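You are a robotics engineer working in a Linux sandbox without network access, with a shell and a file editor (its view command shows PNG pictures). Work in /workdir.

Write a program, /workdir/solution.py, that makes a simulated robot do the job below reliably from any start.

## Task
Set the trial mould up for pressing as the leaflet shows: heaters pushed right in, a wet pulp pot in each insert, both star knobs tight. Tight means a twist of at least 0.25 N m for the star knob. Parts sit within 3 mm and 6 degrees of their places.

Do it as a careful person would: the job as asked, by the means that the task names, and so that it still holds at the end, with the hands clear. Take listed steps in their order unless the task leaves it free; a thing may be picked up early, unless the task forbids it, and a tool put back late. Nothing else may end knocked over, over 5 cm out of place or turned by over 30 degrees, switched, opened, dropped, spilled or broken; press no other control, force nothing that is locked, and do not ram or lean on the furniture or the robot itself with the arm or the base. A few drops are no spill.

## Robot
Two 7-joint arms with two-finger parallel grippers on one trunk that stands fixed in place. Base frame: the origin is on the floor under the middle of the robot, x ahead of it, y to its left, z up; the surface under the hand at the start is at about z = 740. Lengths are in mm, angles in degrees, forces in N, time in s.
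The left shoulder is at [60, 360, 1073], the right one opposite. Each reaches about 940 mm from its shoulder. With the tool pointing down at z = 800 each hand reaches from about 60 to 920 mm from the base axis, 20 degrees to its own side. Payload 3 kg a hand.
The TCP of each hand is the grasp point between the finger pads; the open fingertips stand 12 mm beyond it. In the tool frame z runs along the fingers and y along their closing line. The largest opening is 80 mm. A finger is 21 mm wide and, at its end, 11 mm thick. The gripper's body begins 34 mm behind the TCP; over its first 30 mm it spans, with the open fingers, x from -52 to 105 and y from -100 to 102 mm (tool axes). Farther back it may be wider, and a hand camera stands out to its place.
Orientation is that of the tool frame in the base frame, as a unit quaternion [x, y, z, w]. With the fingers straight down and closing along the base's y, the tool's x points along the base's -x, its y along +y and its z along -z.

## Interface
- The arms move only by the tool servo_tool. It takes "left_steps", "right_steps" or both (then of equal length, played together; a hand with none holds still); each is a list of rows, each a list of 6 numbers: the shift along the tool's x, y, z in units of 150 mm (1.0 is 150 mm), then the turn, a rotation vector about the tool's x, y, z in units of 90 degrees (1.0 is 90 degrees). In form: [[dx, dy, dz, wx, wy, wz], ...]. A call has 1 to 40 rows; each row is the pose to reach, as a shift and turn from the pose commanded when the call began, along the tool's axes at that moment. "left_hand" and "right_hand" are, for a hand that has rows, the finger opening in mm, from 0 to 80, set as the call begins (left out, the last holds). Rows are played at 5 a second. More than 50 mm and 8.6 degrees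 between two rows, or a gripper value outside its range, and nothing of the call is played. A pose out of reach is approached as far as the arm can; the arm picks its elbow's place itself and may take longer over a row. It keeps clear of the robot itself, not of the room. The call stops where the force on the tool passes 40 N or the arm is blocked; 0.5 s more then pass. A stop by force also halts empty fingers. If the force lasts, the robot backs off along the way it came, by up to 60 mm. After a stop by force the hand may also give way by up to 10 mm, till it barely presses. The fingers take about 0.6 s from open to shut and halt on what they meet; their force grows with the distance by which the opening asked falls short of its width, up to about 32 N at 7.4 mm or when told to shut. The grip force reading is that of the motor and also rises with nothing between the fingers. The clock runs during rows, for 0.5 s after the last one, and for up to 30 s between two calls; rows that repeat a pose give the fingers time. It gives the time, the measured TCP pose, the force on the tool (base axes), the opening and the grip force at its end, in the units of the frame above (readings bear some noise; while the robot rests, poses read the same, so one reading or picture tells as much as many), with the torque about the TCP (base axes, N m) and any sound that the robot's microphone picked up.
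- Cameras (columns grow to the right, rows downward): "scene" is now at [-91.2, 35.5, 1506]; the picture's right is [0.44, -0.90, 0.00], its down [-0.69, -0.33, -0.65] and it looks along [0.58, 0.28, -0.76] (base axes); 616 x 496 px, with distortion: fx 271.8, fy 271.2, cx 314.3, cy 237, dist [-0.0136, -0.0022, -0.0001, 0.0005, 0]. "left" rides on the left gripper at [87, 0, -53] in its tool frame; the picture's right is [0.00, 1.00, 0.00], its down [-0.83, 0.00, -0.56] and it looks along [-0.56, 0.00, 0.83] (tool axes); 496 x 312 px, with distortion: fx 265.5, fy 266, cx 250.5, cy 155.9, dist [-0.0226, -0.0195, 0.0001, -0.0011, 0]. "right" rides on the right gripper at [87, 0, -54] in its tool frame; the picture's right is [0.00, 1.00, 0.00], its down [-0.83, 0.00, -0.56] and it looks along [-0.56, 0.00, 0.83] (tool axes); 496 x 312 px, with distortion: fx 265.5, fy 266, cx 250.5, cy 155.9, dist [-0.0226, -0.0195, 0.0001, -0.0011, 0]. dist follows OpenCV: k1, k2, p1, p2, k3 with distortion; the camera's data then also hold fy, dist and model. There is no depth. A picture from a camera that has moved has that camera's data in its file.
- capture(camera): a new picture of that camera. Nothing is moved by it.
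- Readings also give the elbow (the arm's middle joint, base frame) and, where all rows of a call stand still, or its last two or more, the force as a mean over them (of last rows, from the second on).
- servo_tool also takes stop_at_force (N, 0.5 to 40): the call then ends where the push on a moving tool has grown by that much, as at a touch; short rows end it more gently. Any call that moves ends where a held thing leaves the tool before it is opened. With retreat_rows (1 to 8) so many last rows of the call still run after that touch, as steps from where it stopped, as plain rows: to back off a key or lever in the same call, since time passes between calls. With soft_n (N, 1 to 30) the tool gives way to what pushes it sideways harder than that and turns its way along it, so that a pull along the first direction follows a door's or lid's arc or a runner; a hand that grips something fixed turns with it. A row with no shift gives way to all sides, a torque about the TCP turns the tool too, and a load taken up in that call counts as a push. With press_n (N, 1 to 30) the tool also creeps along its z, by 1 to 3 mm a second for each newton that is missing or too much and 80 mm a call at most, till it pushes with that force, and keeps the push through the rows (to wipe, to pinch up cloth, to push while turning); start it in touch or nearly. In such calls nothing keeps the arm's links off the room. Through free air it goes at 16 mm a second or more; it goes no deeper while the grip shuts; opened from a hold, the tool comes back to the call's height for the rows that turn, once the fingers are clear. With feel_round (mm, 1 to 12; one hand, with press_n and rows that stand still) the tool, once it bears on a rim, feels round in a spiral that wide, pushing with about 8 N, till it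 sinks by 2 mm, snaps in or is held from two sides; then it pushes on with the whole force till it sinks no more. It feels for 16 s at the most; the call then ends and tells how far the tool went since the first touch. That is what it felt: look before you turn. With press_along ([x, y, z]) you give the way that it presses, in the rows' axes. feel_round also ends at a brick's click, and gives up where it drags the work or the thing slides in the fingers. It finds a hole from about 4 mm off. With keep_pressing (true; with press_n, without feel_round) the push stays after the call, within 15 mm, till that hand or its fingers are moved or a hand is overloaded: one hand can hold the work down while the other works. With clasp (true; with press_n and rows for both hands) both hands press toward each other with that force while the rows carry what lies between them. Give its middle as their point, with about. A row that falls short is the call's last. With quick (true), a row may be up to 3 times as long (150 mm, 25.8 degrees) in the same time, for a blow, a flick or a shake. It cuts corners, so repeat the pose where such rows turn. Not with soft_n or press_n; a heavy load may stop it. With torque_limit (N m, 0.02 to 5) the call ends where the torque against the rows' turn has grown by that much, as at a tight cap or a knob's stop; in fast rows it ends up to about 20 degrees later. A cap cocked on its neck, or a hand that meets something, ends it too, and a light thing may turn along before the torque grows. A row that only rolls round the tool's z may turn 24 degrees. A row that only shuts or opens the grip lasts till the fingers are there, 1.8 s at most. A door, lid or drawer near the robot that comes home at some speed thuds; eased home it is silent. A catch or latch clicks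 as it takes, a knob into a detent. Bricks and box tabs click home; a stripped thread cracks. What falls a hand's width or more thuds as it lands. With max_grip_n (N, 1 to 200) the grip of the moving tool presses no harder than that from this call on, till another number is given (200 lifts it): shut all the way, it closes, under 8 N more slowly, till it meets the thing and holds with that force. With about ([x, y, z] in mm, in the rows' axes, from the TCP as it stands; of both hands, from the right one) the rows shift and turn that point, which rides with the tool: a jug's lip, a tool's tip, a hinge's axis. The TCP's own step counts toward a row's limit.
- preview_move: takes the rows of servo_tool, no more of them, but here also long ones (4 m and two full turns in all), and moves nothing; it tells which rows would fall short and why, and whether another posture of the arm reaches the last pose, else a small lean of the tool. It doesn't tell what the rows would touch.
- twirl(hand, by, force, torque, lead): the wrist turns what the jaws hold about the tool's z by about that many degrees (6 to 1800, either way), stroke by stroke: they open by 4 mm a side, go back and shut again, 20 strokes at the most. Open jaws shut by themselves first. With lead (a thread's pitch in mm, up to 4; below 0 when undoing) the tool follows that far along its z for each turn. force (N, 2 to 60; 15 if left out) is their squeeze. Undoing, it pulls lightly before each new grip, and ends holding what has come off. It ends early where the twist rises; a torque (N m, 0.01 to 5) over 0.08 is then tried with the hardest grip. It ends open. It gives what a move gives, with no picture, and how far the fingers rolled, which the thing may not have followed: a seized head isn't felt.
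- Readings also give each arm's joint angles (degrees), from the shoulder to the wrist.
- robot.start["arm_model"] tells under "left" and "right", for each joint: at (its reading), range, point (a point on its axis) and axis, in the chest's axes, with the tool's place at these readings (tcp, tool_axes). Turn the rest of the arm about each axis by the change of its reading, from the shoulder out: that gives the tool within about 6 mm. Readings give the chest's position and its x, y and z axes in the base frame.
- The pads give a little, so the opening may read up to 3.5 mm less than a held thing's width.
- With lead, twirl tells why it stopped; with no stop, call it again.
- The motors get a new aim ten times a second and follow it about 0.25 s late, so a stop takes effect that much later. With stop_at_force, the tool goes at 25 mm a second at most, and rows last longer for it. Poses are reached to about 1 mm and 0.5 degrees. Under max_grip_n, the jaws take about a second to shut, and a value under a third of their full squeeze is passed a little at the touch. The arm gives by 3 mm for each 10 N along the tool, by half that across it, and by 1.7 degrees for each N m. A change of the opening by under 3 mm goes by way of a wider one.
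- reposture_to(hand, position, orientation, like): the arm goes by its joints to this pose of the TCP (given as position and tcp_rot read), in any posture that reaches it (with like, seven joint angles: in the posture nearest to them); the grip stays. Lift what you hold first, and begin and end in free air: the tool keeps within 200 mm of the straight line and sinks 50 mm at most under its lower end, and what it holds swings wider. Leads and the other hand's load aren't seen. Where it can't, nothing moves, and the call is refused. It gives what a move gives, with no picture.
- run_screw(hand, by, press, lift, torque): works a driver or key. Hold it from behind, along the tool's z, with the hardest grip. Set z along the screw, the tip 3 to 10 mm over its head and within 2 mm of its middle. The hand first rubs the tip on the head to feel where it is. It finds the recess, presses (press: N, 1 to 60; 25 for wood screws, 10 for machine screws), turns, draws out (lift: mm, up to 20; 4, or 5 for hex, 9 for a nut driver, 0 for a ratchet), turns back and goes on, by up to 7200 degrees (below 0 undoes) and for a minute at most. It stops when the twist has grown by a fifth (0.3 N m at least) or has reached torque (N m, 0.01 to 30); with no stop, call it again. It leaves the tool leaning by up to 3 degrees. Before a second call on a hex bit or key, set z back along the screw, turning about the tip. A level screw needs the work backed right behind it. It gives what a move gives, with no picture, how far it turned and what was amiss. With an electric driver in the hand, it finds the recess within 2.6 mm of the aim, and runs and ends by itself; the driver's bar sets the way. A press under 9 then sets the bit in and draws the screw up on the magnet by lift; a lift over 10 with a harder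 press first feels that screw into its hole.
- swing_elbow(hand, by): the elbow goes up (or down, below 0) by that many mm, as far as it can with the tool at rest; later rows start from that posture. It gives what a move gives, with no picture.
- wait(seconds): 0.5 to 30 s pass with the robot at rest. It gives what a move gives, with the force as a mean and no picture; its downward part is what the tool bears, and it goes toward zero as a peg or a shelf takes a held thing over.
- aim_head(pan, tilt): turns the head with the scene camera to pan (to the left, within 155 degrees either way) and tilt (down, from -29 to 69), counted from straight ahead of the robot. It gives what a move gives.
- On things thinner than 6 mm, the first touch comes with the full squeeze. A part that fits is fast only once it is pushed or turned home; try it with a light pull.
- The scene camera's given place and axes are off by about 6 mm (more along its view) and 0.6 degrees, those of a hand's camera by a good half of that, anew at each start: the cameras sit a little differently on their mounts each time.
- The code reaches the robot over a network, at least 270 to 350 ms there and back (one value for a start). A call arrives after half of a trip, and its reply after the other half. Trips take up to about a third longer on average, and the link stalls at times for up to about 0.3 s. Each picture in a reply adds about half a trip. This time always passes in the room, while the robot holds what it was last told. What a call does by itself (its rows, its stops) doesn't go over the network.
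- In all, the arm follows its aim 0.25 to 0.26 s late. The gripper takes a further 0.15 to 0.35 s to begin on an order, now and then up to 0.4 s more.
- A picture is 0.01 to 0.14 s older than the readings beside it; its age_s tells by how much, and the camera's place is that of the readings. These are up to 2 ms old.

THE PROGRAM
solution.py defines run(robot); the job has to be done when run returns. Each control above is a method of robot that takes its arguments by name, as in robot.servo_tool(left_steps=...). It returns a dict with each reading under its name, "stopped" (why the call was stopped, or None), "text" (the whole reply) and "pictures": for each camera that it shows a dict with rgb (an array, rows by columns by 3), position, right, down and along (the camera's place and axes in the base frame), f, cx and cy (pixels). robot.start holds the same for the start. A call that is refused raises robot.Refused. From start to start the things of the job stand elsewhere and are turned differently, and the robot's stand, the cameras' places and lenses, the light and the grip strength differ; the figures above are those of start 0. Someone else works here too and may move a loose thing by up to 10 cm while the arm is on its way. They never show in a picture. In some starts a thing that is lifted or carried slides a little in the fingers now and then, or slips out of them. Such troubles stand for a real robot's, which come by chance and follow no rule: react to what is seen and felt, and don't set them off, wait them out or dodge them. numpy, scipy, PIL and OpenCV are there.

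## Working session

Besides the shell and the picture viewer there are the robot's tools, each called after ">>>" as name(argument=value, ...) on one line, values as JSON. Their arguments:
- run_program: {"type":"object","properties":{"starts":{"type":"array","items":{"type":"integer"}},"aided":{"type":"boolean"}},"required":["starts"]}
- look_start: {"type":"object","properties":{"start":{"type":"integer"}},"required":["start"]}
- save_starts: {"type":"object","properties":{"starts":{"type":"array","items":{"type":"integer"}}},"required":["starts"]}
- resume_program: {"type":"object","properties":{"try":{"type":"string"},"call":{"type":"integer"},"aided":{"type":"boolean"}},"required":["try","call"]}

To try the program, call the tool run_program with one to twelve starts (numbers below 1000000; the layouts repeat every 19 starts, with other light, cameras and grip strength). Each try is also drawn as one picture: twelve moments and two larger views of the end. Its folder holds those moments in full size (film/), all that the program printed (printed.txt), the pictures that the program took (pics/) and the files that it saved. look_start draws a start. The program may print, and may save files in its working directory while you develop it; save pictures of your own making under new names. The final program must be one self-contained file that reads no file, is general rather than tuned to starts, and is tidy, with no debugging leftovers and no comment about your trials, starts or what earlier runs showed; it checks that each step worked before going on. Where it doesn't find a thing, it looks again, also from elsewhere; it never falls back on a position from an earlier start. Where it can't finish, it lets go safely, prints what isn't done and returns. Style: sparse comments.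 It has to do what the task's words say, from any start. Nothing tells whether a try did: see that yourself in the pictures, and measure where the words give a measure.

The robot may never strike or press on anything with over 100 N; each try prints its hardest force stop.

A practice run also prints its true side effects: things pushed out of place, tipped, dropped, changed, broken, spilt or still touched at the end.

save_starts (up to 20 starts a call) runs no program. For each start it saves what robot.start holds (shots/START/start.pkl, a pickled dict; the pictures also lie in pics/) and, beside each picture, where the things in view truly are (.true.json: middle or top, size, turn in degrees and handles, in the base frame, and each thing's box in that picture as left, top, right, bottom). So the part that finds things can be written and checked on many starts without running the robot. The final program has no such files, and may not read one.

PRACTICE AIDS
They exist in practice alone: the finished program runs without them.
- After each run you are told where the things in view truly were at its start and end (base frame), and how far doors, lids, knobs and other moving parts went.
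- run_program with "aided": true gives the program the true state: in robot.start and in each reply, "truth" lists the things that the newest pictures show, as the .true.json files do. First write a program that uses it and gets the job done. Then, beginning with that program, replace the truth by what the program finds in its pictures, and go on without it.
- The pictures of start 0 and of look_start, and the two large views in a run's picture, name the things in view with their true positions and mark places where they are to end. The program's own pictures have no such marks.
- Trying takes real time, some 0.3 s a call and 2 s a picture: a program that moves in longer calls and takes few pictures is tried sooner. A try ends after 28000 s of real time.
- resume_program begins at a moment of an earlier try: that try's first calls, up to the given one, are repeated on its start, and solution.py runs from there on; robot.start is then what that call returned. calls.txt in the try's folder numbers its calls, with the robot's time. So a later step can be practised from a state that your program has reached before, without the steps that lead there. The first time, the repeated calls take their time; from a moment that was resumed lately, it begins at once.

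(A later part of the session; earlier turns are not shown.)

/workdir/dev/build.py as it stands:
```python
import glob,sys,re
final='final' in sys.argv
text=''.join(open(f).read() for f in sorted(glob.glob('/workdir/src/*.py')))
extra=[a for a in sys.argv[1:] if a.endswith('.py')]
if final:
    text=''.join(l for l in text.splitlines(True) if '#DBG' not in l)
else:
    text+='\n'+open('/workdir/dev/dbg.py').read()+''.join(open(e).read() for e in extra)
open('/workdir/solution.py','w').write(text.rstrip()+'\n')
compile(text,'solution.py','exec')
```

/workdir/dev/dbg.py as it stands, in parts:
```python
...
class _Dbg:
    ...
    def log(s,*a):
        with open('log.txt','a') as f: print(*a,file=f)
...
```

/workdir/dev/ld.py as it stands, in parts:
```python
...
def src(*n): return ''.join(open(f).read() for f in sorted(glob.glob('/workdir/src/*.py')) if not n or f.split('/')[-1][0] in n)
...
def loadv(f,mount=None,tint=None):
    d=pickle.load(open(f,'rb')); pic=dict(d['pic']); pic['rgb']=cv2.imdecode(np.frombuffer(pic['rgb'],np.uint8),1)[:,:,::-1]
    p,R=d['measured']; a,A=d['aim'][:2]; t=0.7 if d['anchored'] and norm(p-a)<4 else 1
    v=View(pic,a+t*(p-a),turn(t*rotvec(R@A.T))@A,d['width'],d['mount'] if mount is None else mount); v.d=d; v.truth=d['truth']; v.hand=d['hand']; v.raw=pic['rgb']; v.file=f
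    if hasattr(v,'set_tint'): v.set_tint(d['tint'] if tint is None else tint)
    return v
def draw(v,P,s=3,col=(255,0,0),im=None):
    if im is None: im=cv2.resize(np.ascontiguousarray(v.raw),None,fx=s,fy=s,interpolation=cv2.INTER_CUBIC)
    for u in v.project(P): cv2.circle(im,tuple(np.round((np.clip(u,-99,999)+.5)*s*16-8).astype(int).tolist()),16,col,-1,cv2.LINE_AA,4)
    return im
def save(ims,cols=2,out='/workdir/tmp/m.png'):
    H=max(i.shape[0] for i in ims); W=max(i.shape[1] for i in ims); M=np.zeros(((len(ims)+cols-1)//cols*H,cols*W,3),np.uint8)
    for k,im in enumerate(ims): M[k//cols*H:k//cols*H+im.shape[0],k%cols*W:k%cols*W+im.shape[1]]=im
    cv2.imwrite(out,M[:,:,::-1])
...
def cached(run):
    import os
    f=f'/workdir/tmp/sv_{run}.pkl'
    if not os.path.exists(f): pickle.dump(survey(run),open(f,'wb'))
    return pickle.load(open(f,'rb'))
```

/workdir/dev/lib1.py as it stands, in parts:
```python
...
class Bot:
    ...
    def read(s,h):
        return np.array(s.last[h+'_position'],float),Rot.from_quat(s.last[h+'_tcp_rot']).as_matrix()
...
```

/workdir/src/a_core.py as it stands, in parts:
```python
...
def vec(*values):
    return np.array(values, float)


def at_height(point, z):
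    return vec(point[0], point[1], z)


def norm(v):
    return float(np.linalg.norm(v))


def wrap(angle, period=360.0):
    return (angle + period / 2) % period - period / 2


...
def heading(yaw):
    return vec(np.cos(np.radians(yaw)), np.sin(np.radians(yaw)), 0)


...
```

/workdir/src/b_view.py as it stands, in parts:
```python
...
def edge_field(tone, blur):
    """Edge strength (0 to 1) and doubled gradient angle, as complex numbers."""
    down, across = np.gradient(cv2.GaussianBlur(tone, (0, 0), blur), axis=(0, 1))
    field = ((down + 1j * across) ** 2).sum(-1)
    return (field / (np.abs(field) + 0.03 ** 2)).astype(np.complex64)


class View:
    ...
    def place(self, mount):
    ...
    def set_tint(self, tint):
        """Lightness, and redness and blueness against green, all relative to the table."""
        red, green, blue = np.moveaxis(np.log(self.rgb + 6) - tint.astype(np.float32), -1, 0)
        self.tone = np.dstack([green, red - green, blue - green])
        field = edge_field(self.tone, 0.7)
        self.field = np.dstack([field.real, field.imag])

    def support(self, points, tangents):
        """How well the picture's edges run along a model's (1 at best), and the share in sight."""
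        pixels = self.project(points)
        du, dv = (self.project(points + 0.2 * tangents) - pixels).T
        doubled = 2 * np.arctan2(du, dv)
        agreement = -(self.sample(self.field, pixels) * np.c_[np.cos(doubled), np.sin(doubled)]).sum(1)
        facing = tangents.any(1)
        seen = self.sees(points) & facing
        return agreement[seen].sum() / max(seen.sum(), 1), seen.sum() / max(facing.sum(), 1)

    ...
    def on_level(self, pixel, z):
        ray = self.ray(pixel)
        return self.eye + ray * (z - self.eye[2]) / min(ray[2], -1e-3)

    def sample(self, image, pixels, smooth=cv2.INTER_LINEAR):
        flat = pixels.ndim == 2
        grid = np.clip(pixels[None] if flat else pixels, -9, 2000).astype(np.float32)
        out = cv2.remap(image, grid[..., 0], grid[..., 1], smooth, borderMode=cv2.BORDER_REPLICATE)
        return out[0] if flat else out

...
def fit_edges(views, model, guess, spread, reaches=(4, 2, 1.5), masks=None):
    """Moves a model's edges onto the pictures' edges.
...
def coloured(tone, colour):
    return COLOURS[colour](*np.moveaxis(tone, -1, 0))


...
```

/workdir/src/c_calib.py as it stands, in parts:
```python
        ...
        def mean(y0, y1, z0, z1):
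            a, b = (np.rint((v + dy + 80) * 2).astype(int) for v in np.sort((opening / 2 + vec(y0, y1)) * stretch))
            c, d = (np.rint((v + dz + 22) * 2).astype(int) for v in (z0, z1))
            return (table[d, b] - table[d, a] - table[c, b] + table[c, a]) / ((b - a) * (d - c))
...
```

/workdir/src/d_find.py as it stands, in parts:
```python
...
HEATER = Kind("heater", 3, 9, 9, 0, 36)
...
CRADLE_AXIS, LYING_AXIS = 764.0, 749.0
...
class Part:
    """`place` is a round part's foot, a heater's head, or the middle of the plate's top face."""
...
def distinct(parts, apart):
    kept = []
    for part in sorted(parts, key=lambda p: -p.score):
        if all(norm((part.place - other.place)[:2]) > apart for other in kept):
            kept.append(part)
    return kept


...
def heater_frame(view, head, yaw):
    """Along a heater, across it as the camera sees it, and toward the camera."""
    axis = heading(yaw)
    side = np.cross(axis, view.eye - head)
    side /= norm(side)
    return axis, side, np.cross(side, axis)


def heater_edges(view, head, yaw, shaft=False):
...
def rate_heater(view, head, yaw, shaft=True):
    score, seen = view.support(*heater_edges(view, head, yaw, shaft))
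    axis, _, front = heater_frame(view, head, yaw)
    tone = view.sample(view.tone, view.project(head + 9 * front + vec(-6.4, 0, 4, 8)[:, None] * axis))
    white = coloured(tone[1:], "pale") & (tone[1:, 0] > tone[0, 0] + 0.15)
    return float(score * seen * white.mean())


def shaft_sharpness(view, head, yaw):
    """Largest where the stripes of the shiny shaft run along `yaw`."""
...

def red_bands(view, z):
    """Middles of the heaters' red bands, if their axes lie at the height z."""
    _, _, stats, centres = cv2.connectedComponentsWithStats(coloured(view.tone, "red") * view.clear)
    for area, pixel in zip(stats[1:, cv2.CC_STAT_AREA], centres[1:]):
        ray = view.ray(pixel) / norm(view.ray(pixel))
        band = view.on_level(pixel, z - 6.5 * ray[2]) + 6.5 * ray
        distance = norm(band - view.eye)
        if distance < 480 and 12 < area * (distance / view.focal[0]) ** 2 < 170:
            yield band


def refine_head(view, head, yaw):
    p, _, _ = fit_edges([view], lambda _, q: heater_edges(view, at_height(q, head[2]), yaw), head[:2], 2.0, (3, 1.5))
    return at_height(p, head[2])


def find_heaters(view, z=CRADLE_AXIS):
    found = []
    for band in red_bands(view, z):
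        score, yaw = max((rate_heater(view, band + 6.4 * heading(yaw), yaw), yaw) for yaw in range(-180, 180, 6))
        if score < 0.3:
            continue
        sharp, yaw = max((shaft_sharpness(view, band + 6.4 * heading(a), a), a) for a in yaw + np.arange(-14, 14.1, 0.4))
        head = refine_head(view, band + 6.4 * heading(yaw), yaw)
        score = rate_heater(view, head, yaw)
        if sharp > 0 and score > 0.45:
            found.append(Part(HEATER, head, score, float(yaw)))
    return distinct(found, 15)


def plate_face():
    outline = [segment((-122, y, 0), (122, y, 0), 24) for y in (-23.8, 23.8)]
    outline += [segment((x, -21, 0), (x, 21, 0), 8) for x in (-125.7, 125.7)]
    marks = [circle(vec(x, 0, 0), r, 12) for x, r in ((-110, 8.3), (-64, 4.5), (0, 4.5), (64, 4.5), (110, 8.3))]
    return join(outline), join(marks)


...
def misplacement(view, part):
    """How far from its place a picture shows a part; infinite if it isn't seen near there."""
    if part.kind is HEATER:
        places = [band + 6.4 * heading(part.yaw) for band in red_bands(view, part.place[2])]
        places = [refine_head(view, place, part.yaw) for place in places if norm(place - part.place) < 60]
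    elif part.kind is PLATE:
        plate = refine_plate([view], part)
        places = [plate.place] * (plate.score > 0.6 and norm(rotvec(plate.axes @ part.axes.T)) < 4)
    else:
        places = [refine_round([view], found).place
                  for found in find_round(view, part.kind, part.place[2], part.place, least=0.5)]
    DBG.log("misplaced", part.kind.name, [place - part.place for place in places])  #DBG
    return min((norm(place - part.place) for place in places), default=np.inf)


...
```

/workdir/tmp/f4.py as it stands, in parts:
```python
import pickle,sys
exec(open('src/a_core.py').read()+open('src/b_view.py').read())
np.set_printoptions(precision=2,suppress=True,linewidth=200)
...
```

```bash
cd /workdir && sed -n 28,46p runs/021_start19/log.txt | cut -c1-260; cat > tmp/a1.py <<'E'
exec(open('dev/ld.py').read()); exec(src('a','b','c','d','e'))
ims=[]
for s in (19,21,22,27):
    v=loadv(f'runs/021_start{s}/v013.pkl')
    B=list(red_bands(v,764)); print(B,[(p.place,p.score,p.yaw) for p in find_heaters(v)])
    _, _, stats, centres = cv2.connectedComponentsWithStats(coloured(v.tone, "red") * v.clear); print(stats[1:,4],centres[1:])
    for b in B: print(max((rate_heater(v, b + 6.4 * heading(yaw), yaw), yaw) for yaw in range(-180, 180, 6)))
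    ims.append(draw(v,np.array(B).reshape(-1,3),2) if B else cv2.resize(v.raw,None,fx=2,fy=2))
save(ims)
E
python3 tmp/a1.py
```

```text
calib [-2.34 -0.93  6.78  0.    0.   -0.15 -0.05] 0.9311594202898551
calib [ 4.09 -2.49 -6.42 -0.08  0.01 -0.04 -0.03] 0.9492753623188406
base fit [555.2  299.52   0.1    0.21] 0.7 458
leaflet (array([780., 292., 740.]), -8) 2.3
plates [(array([697., 590., 779.]), np.float64(0.83), array([-90.,   0.,   2.])), (array([697., 590., 779.]), np.float64(0.84), array([-89.,   0.,   2.])), (array([697., 590., 779.]), np.float64(0.83), array([-90.,   0.,   2.])), (array([697., 590., 779.]), np
BENCH [555.2  299.52   0.  ] 0.1 [('heater', [429.0, 112.0, 764.0], 3, 0), ('heater', [431.0, 53.0, 764.0], 3, 0), ('heater', [434.0, -4.0, 764.0], 3, 0), ('sensor', [549.0, 97.0, 740.0], 0, 0), ('insert', [382.0, 656.0, 740.0], 0, 0), ('insert', [334.0, 571.0
grasp right heater [429.02 112.31 764.  ] 3.200000000000017 0.0 7.834265737291193
  M 43.8 r play<move<travel<pick aim [429.  112.3 812. ] 3 0 d [ 0.7 -1.4 -0.2] r [ 0.1  0.2 -0.1] F [0.0, 0.1, -0.6] T [0.0, -0.02, -0.03] w 36.2 0.0 
  P v013 heater [463.0, 112.0, 764.0] y-87 t90
SETBACK the heater isn't where it was
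  M 45.9 r play<move<rise<recover aim [429.  112.3 862. ] 3 0 d [ 1.2 -0.2  0.6] r [0.1 0.1 0. ] F [0.3, 0.0, -0.2] T [-0.02, 0.0, 0.0] w 36.2 0.1 
  M 54.4 r play<move<travel<park aim [ 400. -500.  980.] 0 0 d [-1.1 -2.8 -2.1] r [-0.1  0.1  0. ] F [0.0, 0.4, -0.3] T [0.0, 0.0, -0.01] w 36.2 0.0 
  M 57.6 l survey<recover<complete aim [391.9 350.  977.2] 0 -34 d [-0.6  0.8  1.2] r [ 0.2  0.1 -0.1] F [0.3, 0.5, 0.0] T [0.01, -0.02, -0.03] w 80.0 0.0 
  P v014
  M 57.6 r survey<recover<complete aim [ 391.9 -250.   977.2] 0 -34 d [ 1.3 -1.6 -0.4] r [-0.   0.1  0.3] F [0.4, -0.1, -0.1] T [0.03, -0.01, 0.0] w 80.2 0.1 
  P v015
  M 60.7 l survey<recover<complete aim [527.4 350.  985.9] 0 -24 d [1.4 0.2 0.8] r [ 0.2  0.1 -0. ] F [-0.6, -0.2, 0.5] T [-0.01, 0.0, -0.04] w 19.7 0.0 
  P v016
  M 60.7 r survey<recover<complete aim [ 527.4 -250.   985.9] 0 -24 d [-0.5 -0.7  3.3] r [-0.   0.1 -0.1] F [-0.1, -0.5, -0.1] T [-0.03, -0.01, 0.05] w 20.2 0.0 
[array([431.08053611,  -5.54250291, 764.        ]), array([429.2417708 ,  51.95650535, 764.        ]), array([426.66772572, 110.58817339, 764.        ]), array([482.5606048 , 195.78536695, 764.        ]), array([482.73463722, 266.21861604, 764.        ])] []
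[301 256 229   2   2  49   3   1   4   2   3   1   1   5   1   2   6  18
   4] [[ 33.85049834 175.73089701]
 [141.1640625  177.9375    ]
 [253.62445415 178.80349345]
 [372.5        247.        ]
 [376.5        247.        ]
 [377.3877551  250.08163265]
 [390.         248.        ]
 [393.         248.        ]
 [401.5        248.        ]
 [426.5        248.        ]
 [406.         251.        ]
 [412.         251.        ]
 [419.         251.        ]
 [435.         251.        ]
 [451.         251.        ]
 [454.5        251.        ]
 [460.16666667 250.66666667]
 [474.5        251.        ]
 [491.5        251.        ]]
(0.2095406332145679, 30)
(0.047504344273336455, 30)
(0.03536502744200254, -144)
(0.0, 174)
(-0.0, 174)
[array([ 431.83883021, -187.2831209 ,  764.        ]), array([ 439.61439036, -131.80963122,  764.        ]), array([446.74050762, -74.34478647, 764.        ]), array([525.46411167,  62.36240408, 764.        ]), array([525.80154912,  37.8982164 , 764.        ])] []
[306 302 260   1   5   3  25   5  17   4   2   6  18   6  16   2   1   6
   1] [[ 18.25490196 185.5       ]
 [126.91390728 188.57615894]
 [243.60384615 189.73846154]
 [491.         257.        ]
 [486.8        259.4       ]
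 [492.         259.        ]
 [466.52       261.36      ]
 [479.         261.        ]
 [442.35294118 264.23529412]
 [451.75       263.75      ]
 [458.5        263.        ]
 [419.16666667 266.5       ]
 [429.83333333 265.5       ]
 [404.33333333 266.5       ]
 [392.75       269.8125    ]
 [399.5        268.5       ]
 [402.         269.        ]
 [409.5        268.        ]
 [386.         270.        ]]
(0.2677685896962281, 24)
(0.11777019456181324, -132)
(0.13705495272327622, -6)
(-0.0, 174)
(0.025582043373559606, 48)
[array([447.28547525, -74.68470655, 764.        ]), array([ 460.94300143, -129.95527495,  764.        ]), array([ 474.04843816, -187.47282521,  764.        ]), array([ 5.32458637e+02, -1.02520210e-01,  7.64000000e+02])] []
[281 296 253  59   3   1   3   1   2] [[477.60142349 183.68327402]
 [369.86148649 186.07432432]
 [253.20948617 186.3715415 ]
 [479.61016949 285.66101695]
 [465.         290.        ]
 [468.         288.        ]
 [458.33333333 295.33333333]
 [455.         298.        ]
 [443.5        307.5       ]]
(0.3236983900701119, -18)
(0.14728022749254754, -18)
(0.3140518636564323, 12)
(-0.0, 174)
[array([ 357.56180738, -109.19452392,  764.        ]), array([ 360.15085552, -166.49321697,  764.        ]), array([ 361.96774915, -224.5250975 ,  764.        ])] []
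[311 265 248   3   1   1   2   1   1] [[474.09324759 185.78135048]
 [364.80754717 189.71698113]
 [249.89112903 191.92741935]
 [484.         274.        ]
 [479.         280.        ]
 [477.         282.        ]
 [468.5        291.5       ]
 [458.         303.        ]
 [455.         306.        ]]
(0.2393690215048835, -30)
(0.09370556437010685, 126)
(0.008056927563408487, 114)
```

View /workdir/tmp/m.png

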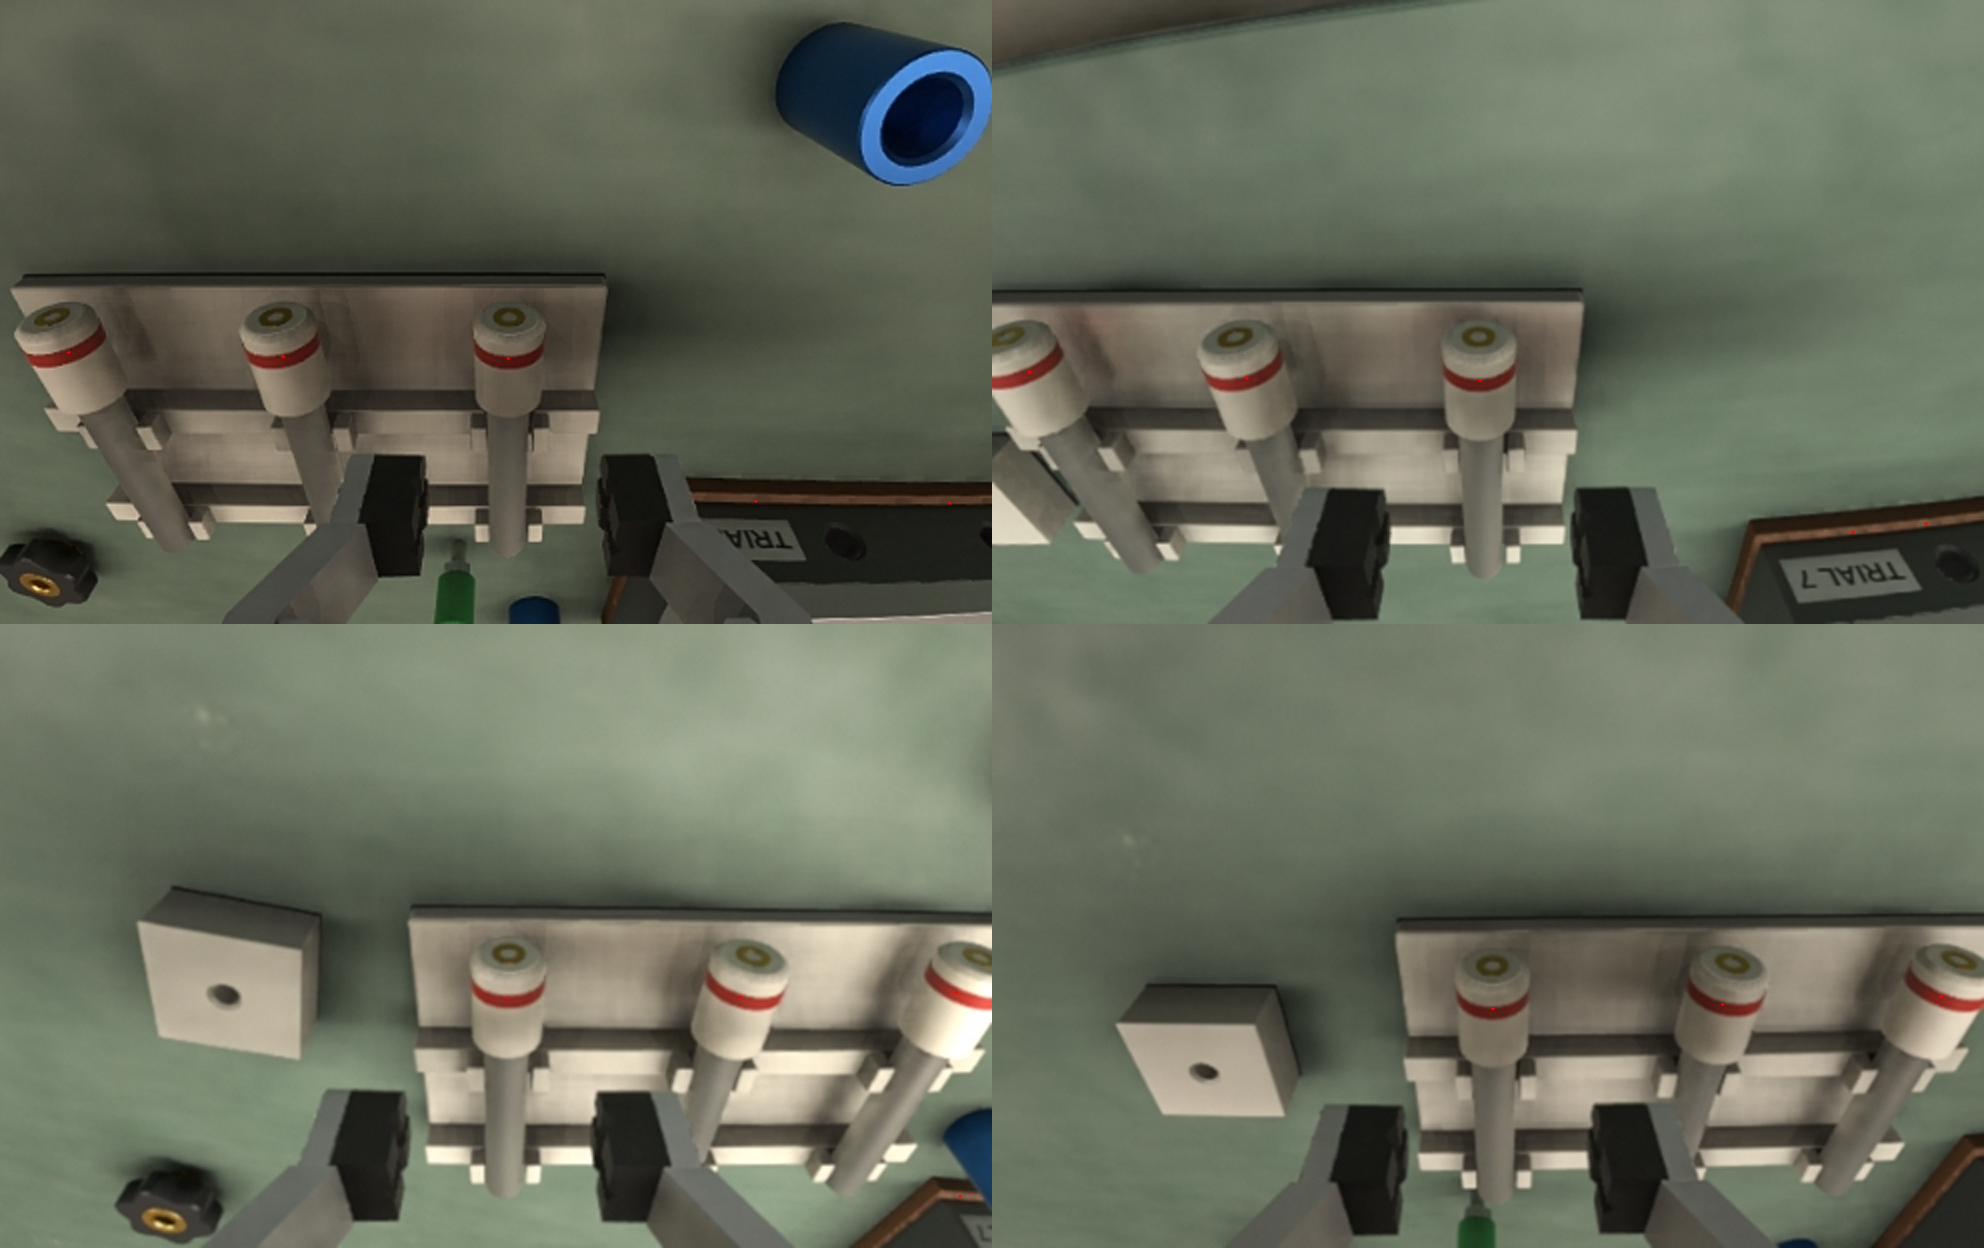

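```bash
cd /workdir && python3 - <<'E'
p='src/d_find.py'; s=open(p).read()
a=s.index('def red_bands('); b=s.index('def plate_face(')
s=s[:a]+'''def red_bands(view, z):
    """Pixels in the middle of what may be the red bands of heaters at the height z."""
    _, _, stats, centres = cv2.connectedComponentsWithStats(coloured(view.tone, "red") * view.clear)
    for area, pixel in zip(stats[1:, cv2.CC_STAT_AREA], centres[1:]):
        distance = norm(view.on_level(pixel, z + 6) - view.eye)
        if distance < 480 and 12 < area * (distance / view.focal[0]) ** 2 < 170:
            yield pixel


def head_at(view, band, z, yaw):
    axis, _, front = heater_frame(view, view.on_level(band, z + 6), yaw)
    return view.on_level(band, z + 7 * front[2]) - 7 * front + 6.4 * axis


def refine_head(view, head, yaw):
    p, _, _ = fit_edges([view], lambda _, q: heater_edges(view, at_height(q, head[2]), yaw), head[:2], 2.0, (3, 1.5))
    return at_height(p, head[2])


def find_heaters(view, z=CRADLE_AXIS):
    found = []
    for band in red_bands(view, z):
        score, yaw = max((rate_heater(view, head_at(view, band, z, a), a), a) for a in range(-180, 180, 5))
        if score < 0.25:
            continue
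        head = refine_head(view, head_at(view, band, z, yaw), yaw)
        sharp, yaw = max((shaft_sharpness(view, head, a), a) for a in yaw + np.arange(-14, 14.1, 0.4))
        head = refine_head(view, head_at(view, band, z, yaw), yaw)
        score = rate_heater(view, head, yaw)
        if sharp > 0 and score > 0.45:
            found.append(Part(HEATER, head, score, float(yaw)))
    return distinct(found, 15)


'''+s[b:]
s=s.replace("places = [band + 6.4 * heading(part.yaw) for band in red_bands(view, part.place[2])]","places = [head_at(view, band, part.place[2], part.yaw) for band in red_bands(view, part.place[2])]")
open(p,'w').write(s)
p='src/b_view.py'; s=open(p).read()
s=s.replace('''        field = edge_field(self.tone, 0.7)
        self.field = np.dstack([field.real, field.imag])
''','''        self.fields = [np.dstack([f.real, f.imag]) for f in (edge_field(self.tone, blur) for blur in (0.7, 1.4))]
''')
s=s.replace('''        agreement = -(self.sample(self.field, pixels)''','''        field = self.fields[norm(points[0] - self.eye) < 190]
        agreement = -(self.sample(field, pixels)''')
open(p,'w').write(s)
E
cat > tmp/a1.py <<'E'
exec(open('dev/ld.py').read()); exec(src('a','b','c','d','e'))
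np.set_printoptions(precision=1,suppress=True,linewidth=200)
def ev(v):
    out=[]
    for p in find_heaters(v):
        T=[t for t in v.truth if 'heater' in t['name']] if v.truth else []
        if not T: continue
        t=min(T,key=lambda t:norm(t['centre']-p.place-35*heading(p.yaw))); y=t['yaw']+90
        out.append((*(p.place-(vec(*t['centre'])-35*heading(y)))[:2],wrap(p.yaw-y),p.score))
    return out
for s in (19,21,22,27):
    for n in (13,26,39):
        v=loadv(f'runs/021_start{s}/v{n:03d}.pkl'); print(s,n,np.array(ev(v)).round(2).tolist())
R=[]
for s in range(19,29):
    V,T=cached(f'020_start{s}')
    for v in V: v.set_tint(v.tint); v.truth=T; R+=ev(v)
R=np.array(R); print(len(R),R.mean(0),R.std(0),np.abs(R).max(0),R[:,3].min())
E
python3 tmp/a1.py
```

```text
19 13 [[-0.89, 0.09, 0.0, 0.69], [-1.01, 0.53, -0.4, 0.64]]
19 26 [[-0.75, -0.55, 0.2, 0.68], [-1.96, -1.1, 6.8, 0.48]]
19 39 [[-0.68, 0.25, 0.0, 0.68], [-1.1, 0.66, -0.8, 0.61]]
21 13 [[-0.64, -0.08, -0.6, 0.7], [-1.14, 1.17, -0.8, 0.62]]
21 26 [[0.38, 0.47, -0.2, 0.7], [-0.09, -0.11, -0.6, 0.66]]
21 39 [[-1.06, 0.08, 0.2, 0.71], [-1.1, 1.92, -0.4, 0.61]]
22 13 [[1.22, -0.18, 0.2, 0.69], [0.81, 1.42, 0.6, 0.54]]
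22 26 [[0.76, -0.95, 0.0, 0.72], [0.92, -0.39, 0.6, 0.56]]
22 39 [[0.26, -0.93, 0.0, 0.7], [0.31, -0.38, 0.2, 0.6]]
27 13 [[-0.4, -0.85, -0.2, 0.68], [-0.63, -2.06, 0.6, 0.6]]
27 26 [[0.06, 0.52, 0.2, 0.68], [-0.19, -0.86, 0.2, 0.66]]
27 39 [[-0.82, -0.13, 0.2, 0.7], [-0.27, 1.12, 0.2, 0.7]]
94 [ 0.5 -0.2  0.1  0.7] [1.  1.  0.7 0.1] [2.8 2.4 2.8 0.9] 0.5135875222022442
```

```bash
cd /workdir && python3 dev/build.py && cat > dev/st.py <<'E'
import sys,glob,re
for d in sorted(glob.glob(f'/workdir/runs/{sys.argv[1]}_*')):
    L=open(d+'/log.txt').read().split('\n')
    step=[l for l in L if l.startswith('STEP')][-1]
    print(d.split('/')[-1],step,[l[8:60] for l in L if l.startswith('SETBACK')])
E
```

```text
(no output)
```

>>> run_program(starts=[19,21,27], aided=true)

```text
start 19: the program ran to its end; ended at 733 s after 327 calls; force stops 0; side effects: none; picture: runs/022_start19/film.png
truly, at the start (base frame, mm): cartridge heater middle [463.0, 112.0, 764.0], turned -87.0 degrees; cavity insert middle [333.0, 572.0, 760.0], turned 122.0 degrees; wet pulp pot middle [496.0, 511.0, 756.0], turned 90.0 degrees; cartridge heater middle [466.0, 55.0, 764.0], turned -87.0 degrees; cavity insert middle [416.0, 480.0, 760.0], turned -67.0 degrees; wet pulp pot middle [544.0, 593.0, 756.0], turned -66.0 degrees; cartridge heater middle [469.0, -3.0, 764.0], turned -87.0 degrees; cavity insert middle [381.0, 656.0, 760.0], turned -101.0 degrees; wet pulp pot middle [495.0, 688.0, 756.0], turned -79.0 degrees; heat sensor middle [548.0, 97.0, 759.0], turned 91.0 degrees; punch plate middle [697.0, 591.0, 760.0], turned -90.0 degrees; stop sleeve middle [603.0, 134.0, 758.0], turned -39.0 degrees; stop sleeve middle [359.0, 182.0, 758.0],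 turned -174.0 degrees; star knob middle [748.0, -56.0, 749.0], turned 158.0 degrees; star knob middle [571.0, -83.0, 749.0], turned 114.0 degrees; white sensor block middle [445.0, -110.0, 749.0], turned -90.0 degrees
truly, at the end (base frame, mm): cartridge heater middle [527.0, 300.0, 764.0], turned -90.0 degrees; cavity insert middle [555.0, 236.0, 800.0], turned 122.0 degrees; wet pulp pot middle [555.0, 235.0, 810.0], turned 90.0 degrees; cartridge heater middle [527.0, 364.0, 764.0], turned -90.0 degrees; cavity insert middle [555.0, 300.0, 800.0], turned -56.0 degrees; wet pulp pot middle [555.0, 364.0, 810.0], turned -126.0 degrees; cartridge heater middle [527.0, 236.0, 764.0], turned -90.0 degrees; cavity insert middle [555.0, 364.0, 800.0], turned -98.0 degrees; wet pulp pot middle [555.0, 299.0, 810.0], turned -78.0 degrees; heat sensor middle [516.0, 268.0, 800.0], turned 131.0 degrees; punch plate middle [697.0, 591.0, 760.0], turned -90.0 degrees; stop sleeve middle [603.0, 134.0, 758.0], turned -39.0 degrees; stop sleeve middle [555.0, 190.0, 810.0], turned -166.0 degrees; star knob middle [748.0, -56.0, 749.0], turned 158.0 degrees; star knob middle [571.0, -83.0, 749.0], turned 114.0 degrees; white plate rest middle [620.0, 600.0, 758.0], turned -90.0 degrees
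484 SB the fingers met something over the sleeve
544 SB the fingers met something over the sleeve
604 SB the fingers met something over the sleeve
663 SB the fingers met something over the sleeve
723 SB the fingers met something over the sleeve
Not done from the sleeve on: the fingers met something over the sleeve.

start 21: the program ran to its end; ended at 935 s after 287 calls; force stops 1, the hardest at 40 N; side effects: mo knob1 is still touched; picture: runs/022_start21/film.png
truly, at the start (base frame, mm): cartridge heater middle [482.0, -78.0, 764.0], turned -96.0 degrees; cavity insert middle [491.0, 305.0, 760.0], turned 119.0 degrees; wet pulp pot middle [465.0, 191.0, 756.0], turned 164.0 degrees; cartridge heater middle [476.0, -135.0, 764.0], turned -96.0 degrees; cavity insert middle [443.0, 507.0, 760.0], turned 170.0 degrees; wet pulp pot middle [569.0, 461.0, 756.0], turned -20.0 degrees; cartridge heater middle [470.0, -193.0, 764.0], turned -96.0 degrees; cavity insert middle [480.0, 597.0, 760.0], turned 169.0 degrees; wet pulp pot middle [601.0, 576.0, 756.0], turned -80.0 degrees; heat sensor middle [733.0, -219.0, 759.0], turned 54.0 degrees; punch plate middle [746.0, 459.0, 763.0], turned 86.0 degrees; stop sleeve middle [459.0, -318.0, 758.0], turned 75.0 degrees; stop sleeve middle [648.0, -73.0, 758.0], turned 118.0 degrees; star knob middle [635.0, -363.0, 749.0], turned -147.0 degrees; star knob middle [766.0, -272.0, 749.0], turned -149.0 degrees; white sensor block middle [495.0, -260.0, 749.0], turned -90.0 degrees
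truly, at the end (base frame, mm): cartridge heater middle [577.0, 86.0, 764.0], turned -90.0 degrees; cavity insert middle [604.0, 150.0, 800.0], turned 110.0 degrees; cartridge heater middle [577.0, 150.0, 764.0], turned -90.0 degrees; cavity insert middle [605.0, 214.0, 800.0], turned 169.0 degrees; cartridge heater middle [577.0, 214.0, 764.0], turned -90.0 degrees; cavity insert middle [605.0, 86.0, 800.0], turned 169.0 degrees; heat sensor middle [566.0, 118.0, 800.0], turned 54.0 degrees; punch plate middle [605.0, 150.0, 818.0], turned 90.0 degrees; stop sleeve middle [605.0, 40.0, 810.0], turned 75.0 degrees; stop sleeve middle [605.0, 260.0, 810.0], turned 138.0 degrees; star knob middle [605.0, 40.0, 846.0], turned -157.0 degrees; star knob middle [401.0, -500.0, 974.0], turned 121.0 degrees; white sensor block middle [495.0, -260.0, 749.0], turned -90.0 degrees; white plate rest middle [715.0, 493.0, 758.0], turned -111.0 degrees; white heater cradle middle [479.0, -135.0, 752.0], turned -96.0 degrees
923 SB there is no free room on the table
925 SB there is no free room on the table
926 SB there is no free room on the table
928 SB there is no free room on the table
928 SB there is no free room on the table
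Not done from the star knob on: there is no free room on the table.

start 27: the program ran to its end; ended at 215 s after 117 calls; force stops 0; side effects: mo heater0 is still touched; picture: runs/022_start27/film.png
truly, at the start (base frame, mm): cartridge heater middle [395.0, -107.0, 764.0], turned -89.0 degrees; cavity insert middle [354.0, 228.0, 760.0], turned 20.0 degrees; wet pulp pot middle [486.0, 284.0, 756.0], turned 177.0 degrees; cartridge heater middle [396.0, -165.0, 764.0], turned -89.0 degrees; cavity insert middle [323.0, 374.0, 760.0], turned 86.0 degrees; wet pulp pot middle [396.0, 370.0, 756.0], turned -96.0 degrees; cartridge heater middle [397.0, -223.0, 764.0], turned -89.0 degrees; cavity insert middle [392.0, 568.0, 760.0], turned -122.0 degrees; wet pulp pot middle [393.0, 453.0, 756.0], turned -107.0 degrees; heat sensor middle [482.0, -229.0, 759.0], turned -40.0 degrees; punch plate middle [614.0, 397.0, 763.0], turned -70.0 degrees; stop sleeve middle [543.0, -73.0, 758.0], turned -59.0 degrees; stop sleeve middle [360.0, 118.0, 758.0], turned -41.0 degrees; star knob middle [533.0, -320.0, 749.0], turned -107.0 degrees; star knob middle [620.0, -208.0, 749.0], turned 94.0 degrees; mould base middle [505.0, 100.0, 794.0], turned -90.0 degrees
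truly, at the end (base frame, mm): cartridge heater middle [432.0, -500.0, 993.0], turned -86.0 degrees; cavity insert middle [354.0, 228.0, 760.0], turned 20.0 degrees; wet pulp pot middle [486.0, 284.0, 756.0], turned 177.0 degrees; cartridge heater middle [397.0, -167.0, 764.0], turned -89.0 degrees; cavity insert middle [323.0, 374.0, 760.0], turned 86.0 degrees; wet pulp pot middle [396.0, 370.0, 756.0], turned -96.0 degrees; cartridge heater middle [477.0, 36.0, 764.0], turned -90.0 degrees; cavity insert middle [392.0, 568.0, 760.0], turned -122.0 degrees; wet pulp pot middle [393.0, 453.0, 756.0], turned -107.0 degrees; heat sensor middle [482.0, -229.0, 759.0], turned -40.0 degrees; punch plate middle [614.0, 397.0, 763.0], turned -70.0 degrees; stop sleeve middle [543.0, -73.0, 758.0], turned -59.0 degrees; stop sleeve middle [360.0, 118.0, 758.0], turned -41.0 degrees; star knob middle [533.0, -320.0, 749.0], turned -107.0 degrees; star knob middle [620.0, -208.0, 749.0], turned 94.0 degrees; white sensor block middle [395.0, -310.0, 749.0], turned -90.0 degrees
75 SB the right arm stopped: fell short
202 SB the heater doesn't find its bore
203 SB there is no free room on the table
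205 SB there is no free room on the table
207 SB there is no free room on the table
Not done from the heater on: there is no free room on the table.
```

```bash
cd /workdir; cat > dev/lg.py <<'E'
import sys,re
L=open(f'/workdir/runs/{sys.argv[1]}/log.txt').read().split('\n')
t0,t1=float(sys.argv[2]),float(sys.argv[3]); t=0
for l in L:
    m=re.match(r'  M ([\d.]+)',l)
    if m: t=float(m[1])
    if t0<=t<=t1 and 'survey<' not in l and not re.match(r'  P v\d+$',l) and not l.startswith(('plates','leaflet','calib')):
        l=l.replace('play<','').replace('move<','').replace('<complete','').replace("stopped in row","row").replace("the force on the tool changed by as much as was asked; the commanded pose","TOUCH")
        l=re.sub(r' r \[.*?\]','',l) if len(sys.argv)<5 else l
        l=re.sub(r' T \[.*?\]','',l) if len(sys.argv)<5 else l
        l=re.sub(r'\((left|right) hand\)','',l); l=re.sub(r'\s+',' ',l).replace('[ ','[').replace(' ]',']')
        print(l[:230])
E
python3 dev/lg.py 022_start27 40 203
```

```text
 M 45.4 r travel<pick aim [362.6 -224.1 812.] 2 0 d [-0.1 -0.3 -0.6] F [0.4, 0.1, 1.0] w 36.3 0.0 
 P v013 heater [397.0, -223.0, 764.0] y-89 t90
sight heater [361.74 -224.46 764.] [-0.84 -0.32 0.] 0.6965333779305358 1.2000000000000135 0.0 0.0
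 M 47.5 r pick<fetch aim [361.7 -224.5 804.] 1 0 d [-0.6 0.7 -0.2] F [-0.1, -0.4, -0.8] w 36.3 0.0 
 M 49.9 r touch<pick<fetch aim [361.7 -224.5 764.] 1 0 d [-0.2 0.8 -1.1] F [0.5, -0.4, -1.0] w 36.3 0.2 
 M 51.9 r grip<pick<fetch aim [361.7 -224.5 764.] 1 0 d [-0.3 0.7 -1.] F [0.4, -0.1, 0.7] w 17.1 28.9 
 P v014 heater [397.0, -223.0, 764.0] y-88 t90
 M 57.4 r travel<fit_heater aim [362.9 36.4 808.3] 0 0 d [-0.6 -0.3 -0.5] F [0.4, -0.2, 0.4] w 17.1 29.4 
 P v015 heater [398.0, 37.0, 808.0] y-90 t91
 M 60.4 r touch<fit_heater aim [362.9 36.4 763.3] 0 0 d [0.2 0.4 1.7] F [-0.6, 0.1, -0.3] w 17.1 29.0 
 M 62.8 r touch<fit_heater aim [384.9 36.5 763.3] 0 0 d [0.9 -0.3 0.9] F [-0.1, -0.7, -0.6] w 17.1 29.1 
 M 65.4 r touch<fit_heater aim [428.9 36.5 763.3] 0 0 d [-0.8 0.4 -0.7] F [-0.5, -1.6, 1.0] w 17.1 29.1 
 M 67.2 r release<fit_heater aim [428.9 36.5 763.3] 0 0 d [-0.7 0.6 -0.6] F [0.1, 0.8, -1.3] w 35.7 0.1 
 M 68.8 r push_heater<fit_heater aim [396.9 36.5 764.] 0 0 d [1.9 -0.6 1.9] F [0.1, -0.4, -0.8] w 35.7 0.1 
 M 70.6 r push_heater<fit_heater aim [396.9 36.5 764.] 0 0 d [1.6 -0.7 1.9] F [-0.1, 0.3, -0.3] w 0.1 22.3 
 M 73.7 r touch<push_heater<fit_heater aim [427.1 36.5 764.] 0 0 d [-10. 0.3 -0.6] F [-20.1, -2.8, 5.8] w 0.1 22.9 
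 M 75.0 r push_heater<fit_heater aim [403.1 36.7 763.4] 0 -0 d [10.7 -0.9 0.2] F [-0.6, 0.4, 0.9] w 0.1 22.1 
SETBACK the right arm stopped: fell short
 M 76.5 r rise<recover aim [413.8 35.8 813.6] 0 0 d [-0.6 1.1 0.5] F [-0.3, -0.2, -0.6] w 0.1 22.6 
 M 85.0 r travel<park aim [400. -500. 980.] 0 0 d [0.5 0. 2.] F [-0.2, 0.4, 0.5] w 0.1 22.4 
 P v016 lp pot [396.0, 370.0, 756.0] y-96 t0
base fit [504.9 100.45 0.06 -0.9] 0.91 573
BENCH [504.9 100.45 0.] 0.1 [('heater', [363.0, -167.0, 764.0], 2, 0), ('heater', [361.0, -109.0, 764.0], 1, 0), ('sensor', [482.0, -230.0, 740.0], 0, 0), ('insert', [393.0, 569.0, 740.0], 0, 0), ('insert', [325.0, 374.0, 740.0], 
grasp right heater [361.14 -108.8 764.] 0.8000000000000114 0.0 6.495631444800426
 M 122.7 r travel<pick aim [361.1 -108.8 812.] 1 0 d [0.7 -2.3 -0.6] F [0.1, 0.0, 0.4] w 35.5 0.1 
 P v028 heater [395.0, -108.0, 764.0] y-89 t90
sight heater [360.4 -109.38 764.] [-0.74 -0.59 0.] 0.6791031106792066 1.2000000000000135 0.0 0.0
 M 124.7 r pick<fetch aim [360.4 -109.4 804.] 1 0 d [-0.6 -0.7 -0.1] F [-0.1, 0.1, -0.2] w 35.5 0.1 
 M 127.1 r touch<pick<fetch aim [360.4 -109.4 764.] 1 0 d [-0.3 -0.9 0.] F [-0.7, 0.9, -0.3] w 35.5 0.0 
 M 129.2 r grip<pick<fetch aim [360.4 -109.4 764.] 1 0 d [-0.2 -0.9 -0.2] F [-0.4, 0.2, -0.5] w 16.9 29.8 
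 P v029 heater [395.0, -109.0, 764.0] y-88 t90
 M 133.4 r travel<fit_heater aim [362.8 36.3 808.9] 0 0 d [0.3 -1.3 0.] F [-0.4, -0.5, -0.8] w 16.9 29.1 
 P v030 heater [397.0, 36.0, 809.0] y-90 t90
 M 136.5 r touch<fit_heater aim [362.8 36.3 763.9] 0 0 d [1. 1.3 1.9] F [-0.7, -0.7, 2.8] w 16.9 29.0 
 M 138.7 r touch<fit_heater aim [384.8 36.3 763.9] 0 0 d [-11.8 -0.4 -0.2] F [0.4, 0.8, -0.6] w 16.9 29.1 ['row 7 : TOUCH now l']
 M 139.9 r fit_heater aim [367. 35.9 763.7] 0 0 d [1.1 1.2 0.] F [0.6, 0.8, -0.5] w 16.9 29.4 
 M 140.9 r anchor<fit_heater aim [367. 35.9 763.7] 0 0 d [-0.1 -0.3 0.] F [0.2, -0.2, -0.3] w 16.9 28.7 
 M 142.1 r fit_heater aim [365.8 36.3 766.9] 0 0 d [-0.5 -1.6 -0.6] F [-0.1, 0.9, -1.2] w 16.9 29.4 
 M 143.9 r touch<fit_heater aim [384.8 36.3 766.9] 0 0 d [-10.8 -0.4 0.] F [-0.1, -0.8, -1.2] w 16.9 29.1 ['row 5 : TOUCH now l']
 M 145.1 r fit_heater aim [368. 35.9 766.9] 0 0 d [1.4 -1.6 -0.5] F [0.6, -0.5, -0.6] w 16.9 29.0 
 M 146.1 r anchor<fit_heater aim [368. 35.9 766.9] 0 0 d [0.4 -0.8 -0.6] F [0.0, 0.2, -0.7] w 16.9 28.5 
 M 147.3 r fit_heater aim [365.8 36.3 760.9] 0 0 d [-0.2 0.6 0.9] F [-0.4, -0.3, -0.7] w 16.9 28.8 
 M 149.2 r touch<fit_heater aim [384.8 36.3 760.9] 0 0 d [-10.7 -0.1 2.8] F [-0.1, 0.8, -0.1] w 16.9 29.1 ['row 5 : TOUCH now l']
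 M 150.4 r fit_heater aim [368.1 36.2 763.7] 1 0 d [-0. -0.4 -2.4] F [0.3, -0.4, -1.1] w 16.9 28.7 
 M 151.4 r anchor<fit_heater aim [368.1 36.2 763.7] 1 0 d [0.2 -1. -0.6] F [-0.1, 0.3, -0.4] w 16.9 29.1 
 M 152.6 r fit_heater aim [365.8 39.3 763.9] 1 0 d [-0.6 1. -0.3] F [0.0, -0.3, -1.4] w 16.9 28.6 
 M 154.6 r touch<fit_heater aim [384.8 39.3 763.9] 1 0 d [-9. 0.8 -0.1] F [-0.2, -0.2, -0.9] w 16.9 28.9 ['row 6 : TOUCH now l']
 M 155.8 r fit_heater aim [369.8 40.1 763.8] 0 1 d [-0.8 -2. -2.1] F [0.3, -0.8, -0.1] w 16.9 28.9 
 M 156.8 r anchor<fit_heater aim [369.8 40.1 763.8] 0 1 d [-0.8 0.3 0.] F [0.5, 0.6, 0.1] w 16.9 28.8 
 M 158.2 r fit_heater aim [365.8 33.3 763.9] 0 1 d [0.1 -0.3 0.7] F [-0.4, 0.0, 0.0] w 16.9 29.2 
 M 160.2 r touch<fit_heater aim [384.8 33.3 763.9] 0 1 d [-10.7 -0.9 -0.2] F [-0.9, 0.2, -0.4] w 16.9 29.1 ['row 6 : TOUCH now l']
 M 161.3 r fit_heater aim [368.1 32.4 763.7] 0 0 d [0.5 2.2 0.6] F [-0.3, -0.6, -0.3] w 16.9 28.6 
 M 162.4 r anchor<fit_heater aim [368.1 32.4 763.7] 0 0 d [1.2 -0.5 0.] F [0.3, 0.4, -1.0] w 16.9 28.5 
 M 163.8 r fit_heater aim [365.8 36.3 769.9] 0 0 d [0.5 0.1 -0.1] F [0.1, 0.0, -1.1] w 16.9 28.3 
 M 165.7 r touch<fit_heater aim [384.8 36.3 769.9] 0 0 d [-8.1 1.2 -0.3] F [-1.1, 1.0, 0.1] w 16.9 29.0 ['row 5 : TOUCH now l']
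 M 166.8 r fit_heater aim [370.7 37.5 769.6] 0 1 d [0.9 -1. -0.5] F [-0.5, -0.2, 0.2] w 16.9 29.1 
 M 167.9 r anchor<fit_heater aim [370.7 37.5 769.6] 0 1 d [0.8 -0.3 -0.4] F [0.2, 0.4, -0.3] w 16.9 29.4 
 M 169.2 r fit_heater aim [365.8 39.3 767.9] 0 1 d [0.3 -0.2 0.3] F [0.0, 0.5, -1.2] w 16.9 29.4 
 M 171.1 r touch<fit_heater aim [384.8 39.3 767.9] 0 1 d [-9.6 -0.5 -0.2] F [-1.6, -0.9, -0.7] w 16.9 29.3 ['row 6 : TOUCH now l']
 M 172.3 r fit_heater aim [369.2 38.8 767.7] 0 1 d [-1.1 0.1 0.1] F [1.3, 0.2, -0.9] w 16.9 28.8 
 M 173.3 r anchor<fit_heater aim [369.2 38.8 767.7] 0 1 d [-1.1 0.1 -0.2] F [-0.4, 0.6, -0.1] w 16.9 28.5 
 M 174.6 r fit_heater aim [365.8 33.3 767.9] 0 1 d [1. -0.4 -0.1] F [0.4, 0.9, -0.7] w 16.9 28.7 
 M 176.5 r touch<fit_heater aim [384.8 33.3 767.9] 0 1 d [-9. -1.6 -1.2] F [0.3, -0.1, -0.5] w 16.9 29.3 ['row 6 : TOUCH now l']
 M 177.7 r fit_heater aim [369.8 31.7 766.7] 0 1 d [-1. 0.3 0.8] F [-0.1, 0.4, -1.2] w 16.9 29.0 
 M 178.7 r anchor<fit_heater aim [369.8 31.7 766.7] 0 1 d [-0. -0.8 1.] F [-0.4, 0.2, 0.1] w 16.9 29.0 
 M 180.3 r fit_heater aim [365.8 39.3 760.9] 0 1 d [-0.3 -0.8 -0.2] F [-0.5, 0.5, 0.0] w 16.9 29.3 
 M 182.2 r touch<fit_heater aim [384.8 39.3 760.9] 0 1 d [-9.9 1.3 0.3] F [-0.7, -0.1, 0.5] w 16.9 29.0 ['row 5 : TOUCH now l']
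 M 183.4 r fit_heater aim [368.9 40.6 761.2] 0 1 d [0.4 -1.7 -0.6] F [0.3, -0.5, -0.3] w 16.9 28.7 
 M 184.4 r anchor<fit_heater aim [368.9 40.6 761.2] 0 1 d [0.8 -0.9 -0.2] F [0.2, 0.2, -0.5] w 16.9 28.7 
 M 185.8 r fit_heater aim [365.8 33.3 760.9] 0 1 d [1.1 0.3 -0.8] F [0.4, -0.9, -0.4] w 16.9 28.8 
 M 187.8 r touch<fit_heater aim [384.8 33.3 760.9] 0 1 d [-9.2 0.1 0.] F [-0.4, -0.1, 0.1] w 16.9 29.5 ['row 6 : TOUCH now l']
 M 189.0 r fit_heater aim [369.6 33.4 760.9] 0 1 d [-0.5 -0.7 0.6] F [0.0, -0.2, -0.1] w 16.9 28.9 
 M 190.0 r anchor<fit_heater aim [369.6 33.4 760.9] 0 1 d [-0.1 -0.3 0.8] F [-0.1, 0.6, 0.2] w 16.9 29.1 
 M 191.6 r fit_heater aim [365.8 36.3 772.9] 0 1 d [-0.3 0.5 -0.5] F [0.9, -0.5, -1.3] w 16.9 29.2 
 M 193.4 r touch<fit_heater aim [384.8 36.3 772.9] 0 1 d [-8.4 -0.3 0.1] F [-1.2, -0.1, 0.7] w 16.9 29.3 ['row 5 : TOUCH now l']
 M 194.6 r fit_heater aim [370.4 36. 773.] 0 1 d [-2. -0.3 -0.1] F [-0.3, -0.3, -0.2] w 16.9 29.0 
 M 195.7 r anchor<fit_heater aim [370.4 36. 773.] 0 1 d [-0.3 0.9 0.4] F [-0.4, 0.3, -0.4] w 16.9 28.6 
 M 197.4 r fit_heater aim [365.8 36.3 757.9] 0 1 d [-0.6 -0.6 0.7] F [-0.7, 0.2, -0.8] w 16.9 28.9 
 M 199.3 r touch<fit_heater aim [384.8 36.3 757.9] 0 1 d [-9.4 -0.5 0.9] F [-0.4, 0.2, -0.4] w 16.9 29.2 ['row 5 : TOUCH now l']
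 M 200.5 r fit_heater aim [369.4 35.8 758.8] 1 1 d [-1.5 0.4 -2.9] F [1.1, 0.6, 0.2] w 16.9 29.3 
 M 201.5 r anchor<fit_heater aim [369.4 35.8 758.8] 1 1 d [-0.6 0.3 -0.5] F [0.1, -0.1, -0.5] w 16.9 28.8 
SETBACK the heater doesn't find its bore
 M 202.9 r rise<recover aim [369.4 35.8 808.8] 1 1 d [0.3 0.9 0.6] F [0.2, -0.5, 0.1] w 16.9 29.1 
SETBACK there is no free room on the table
```

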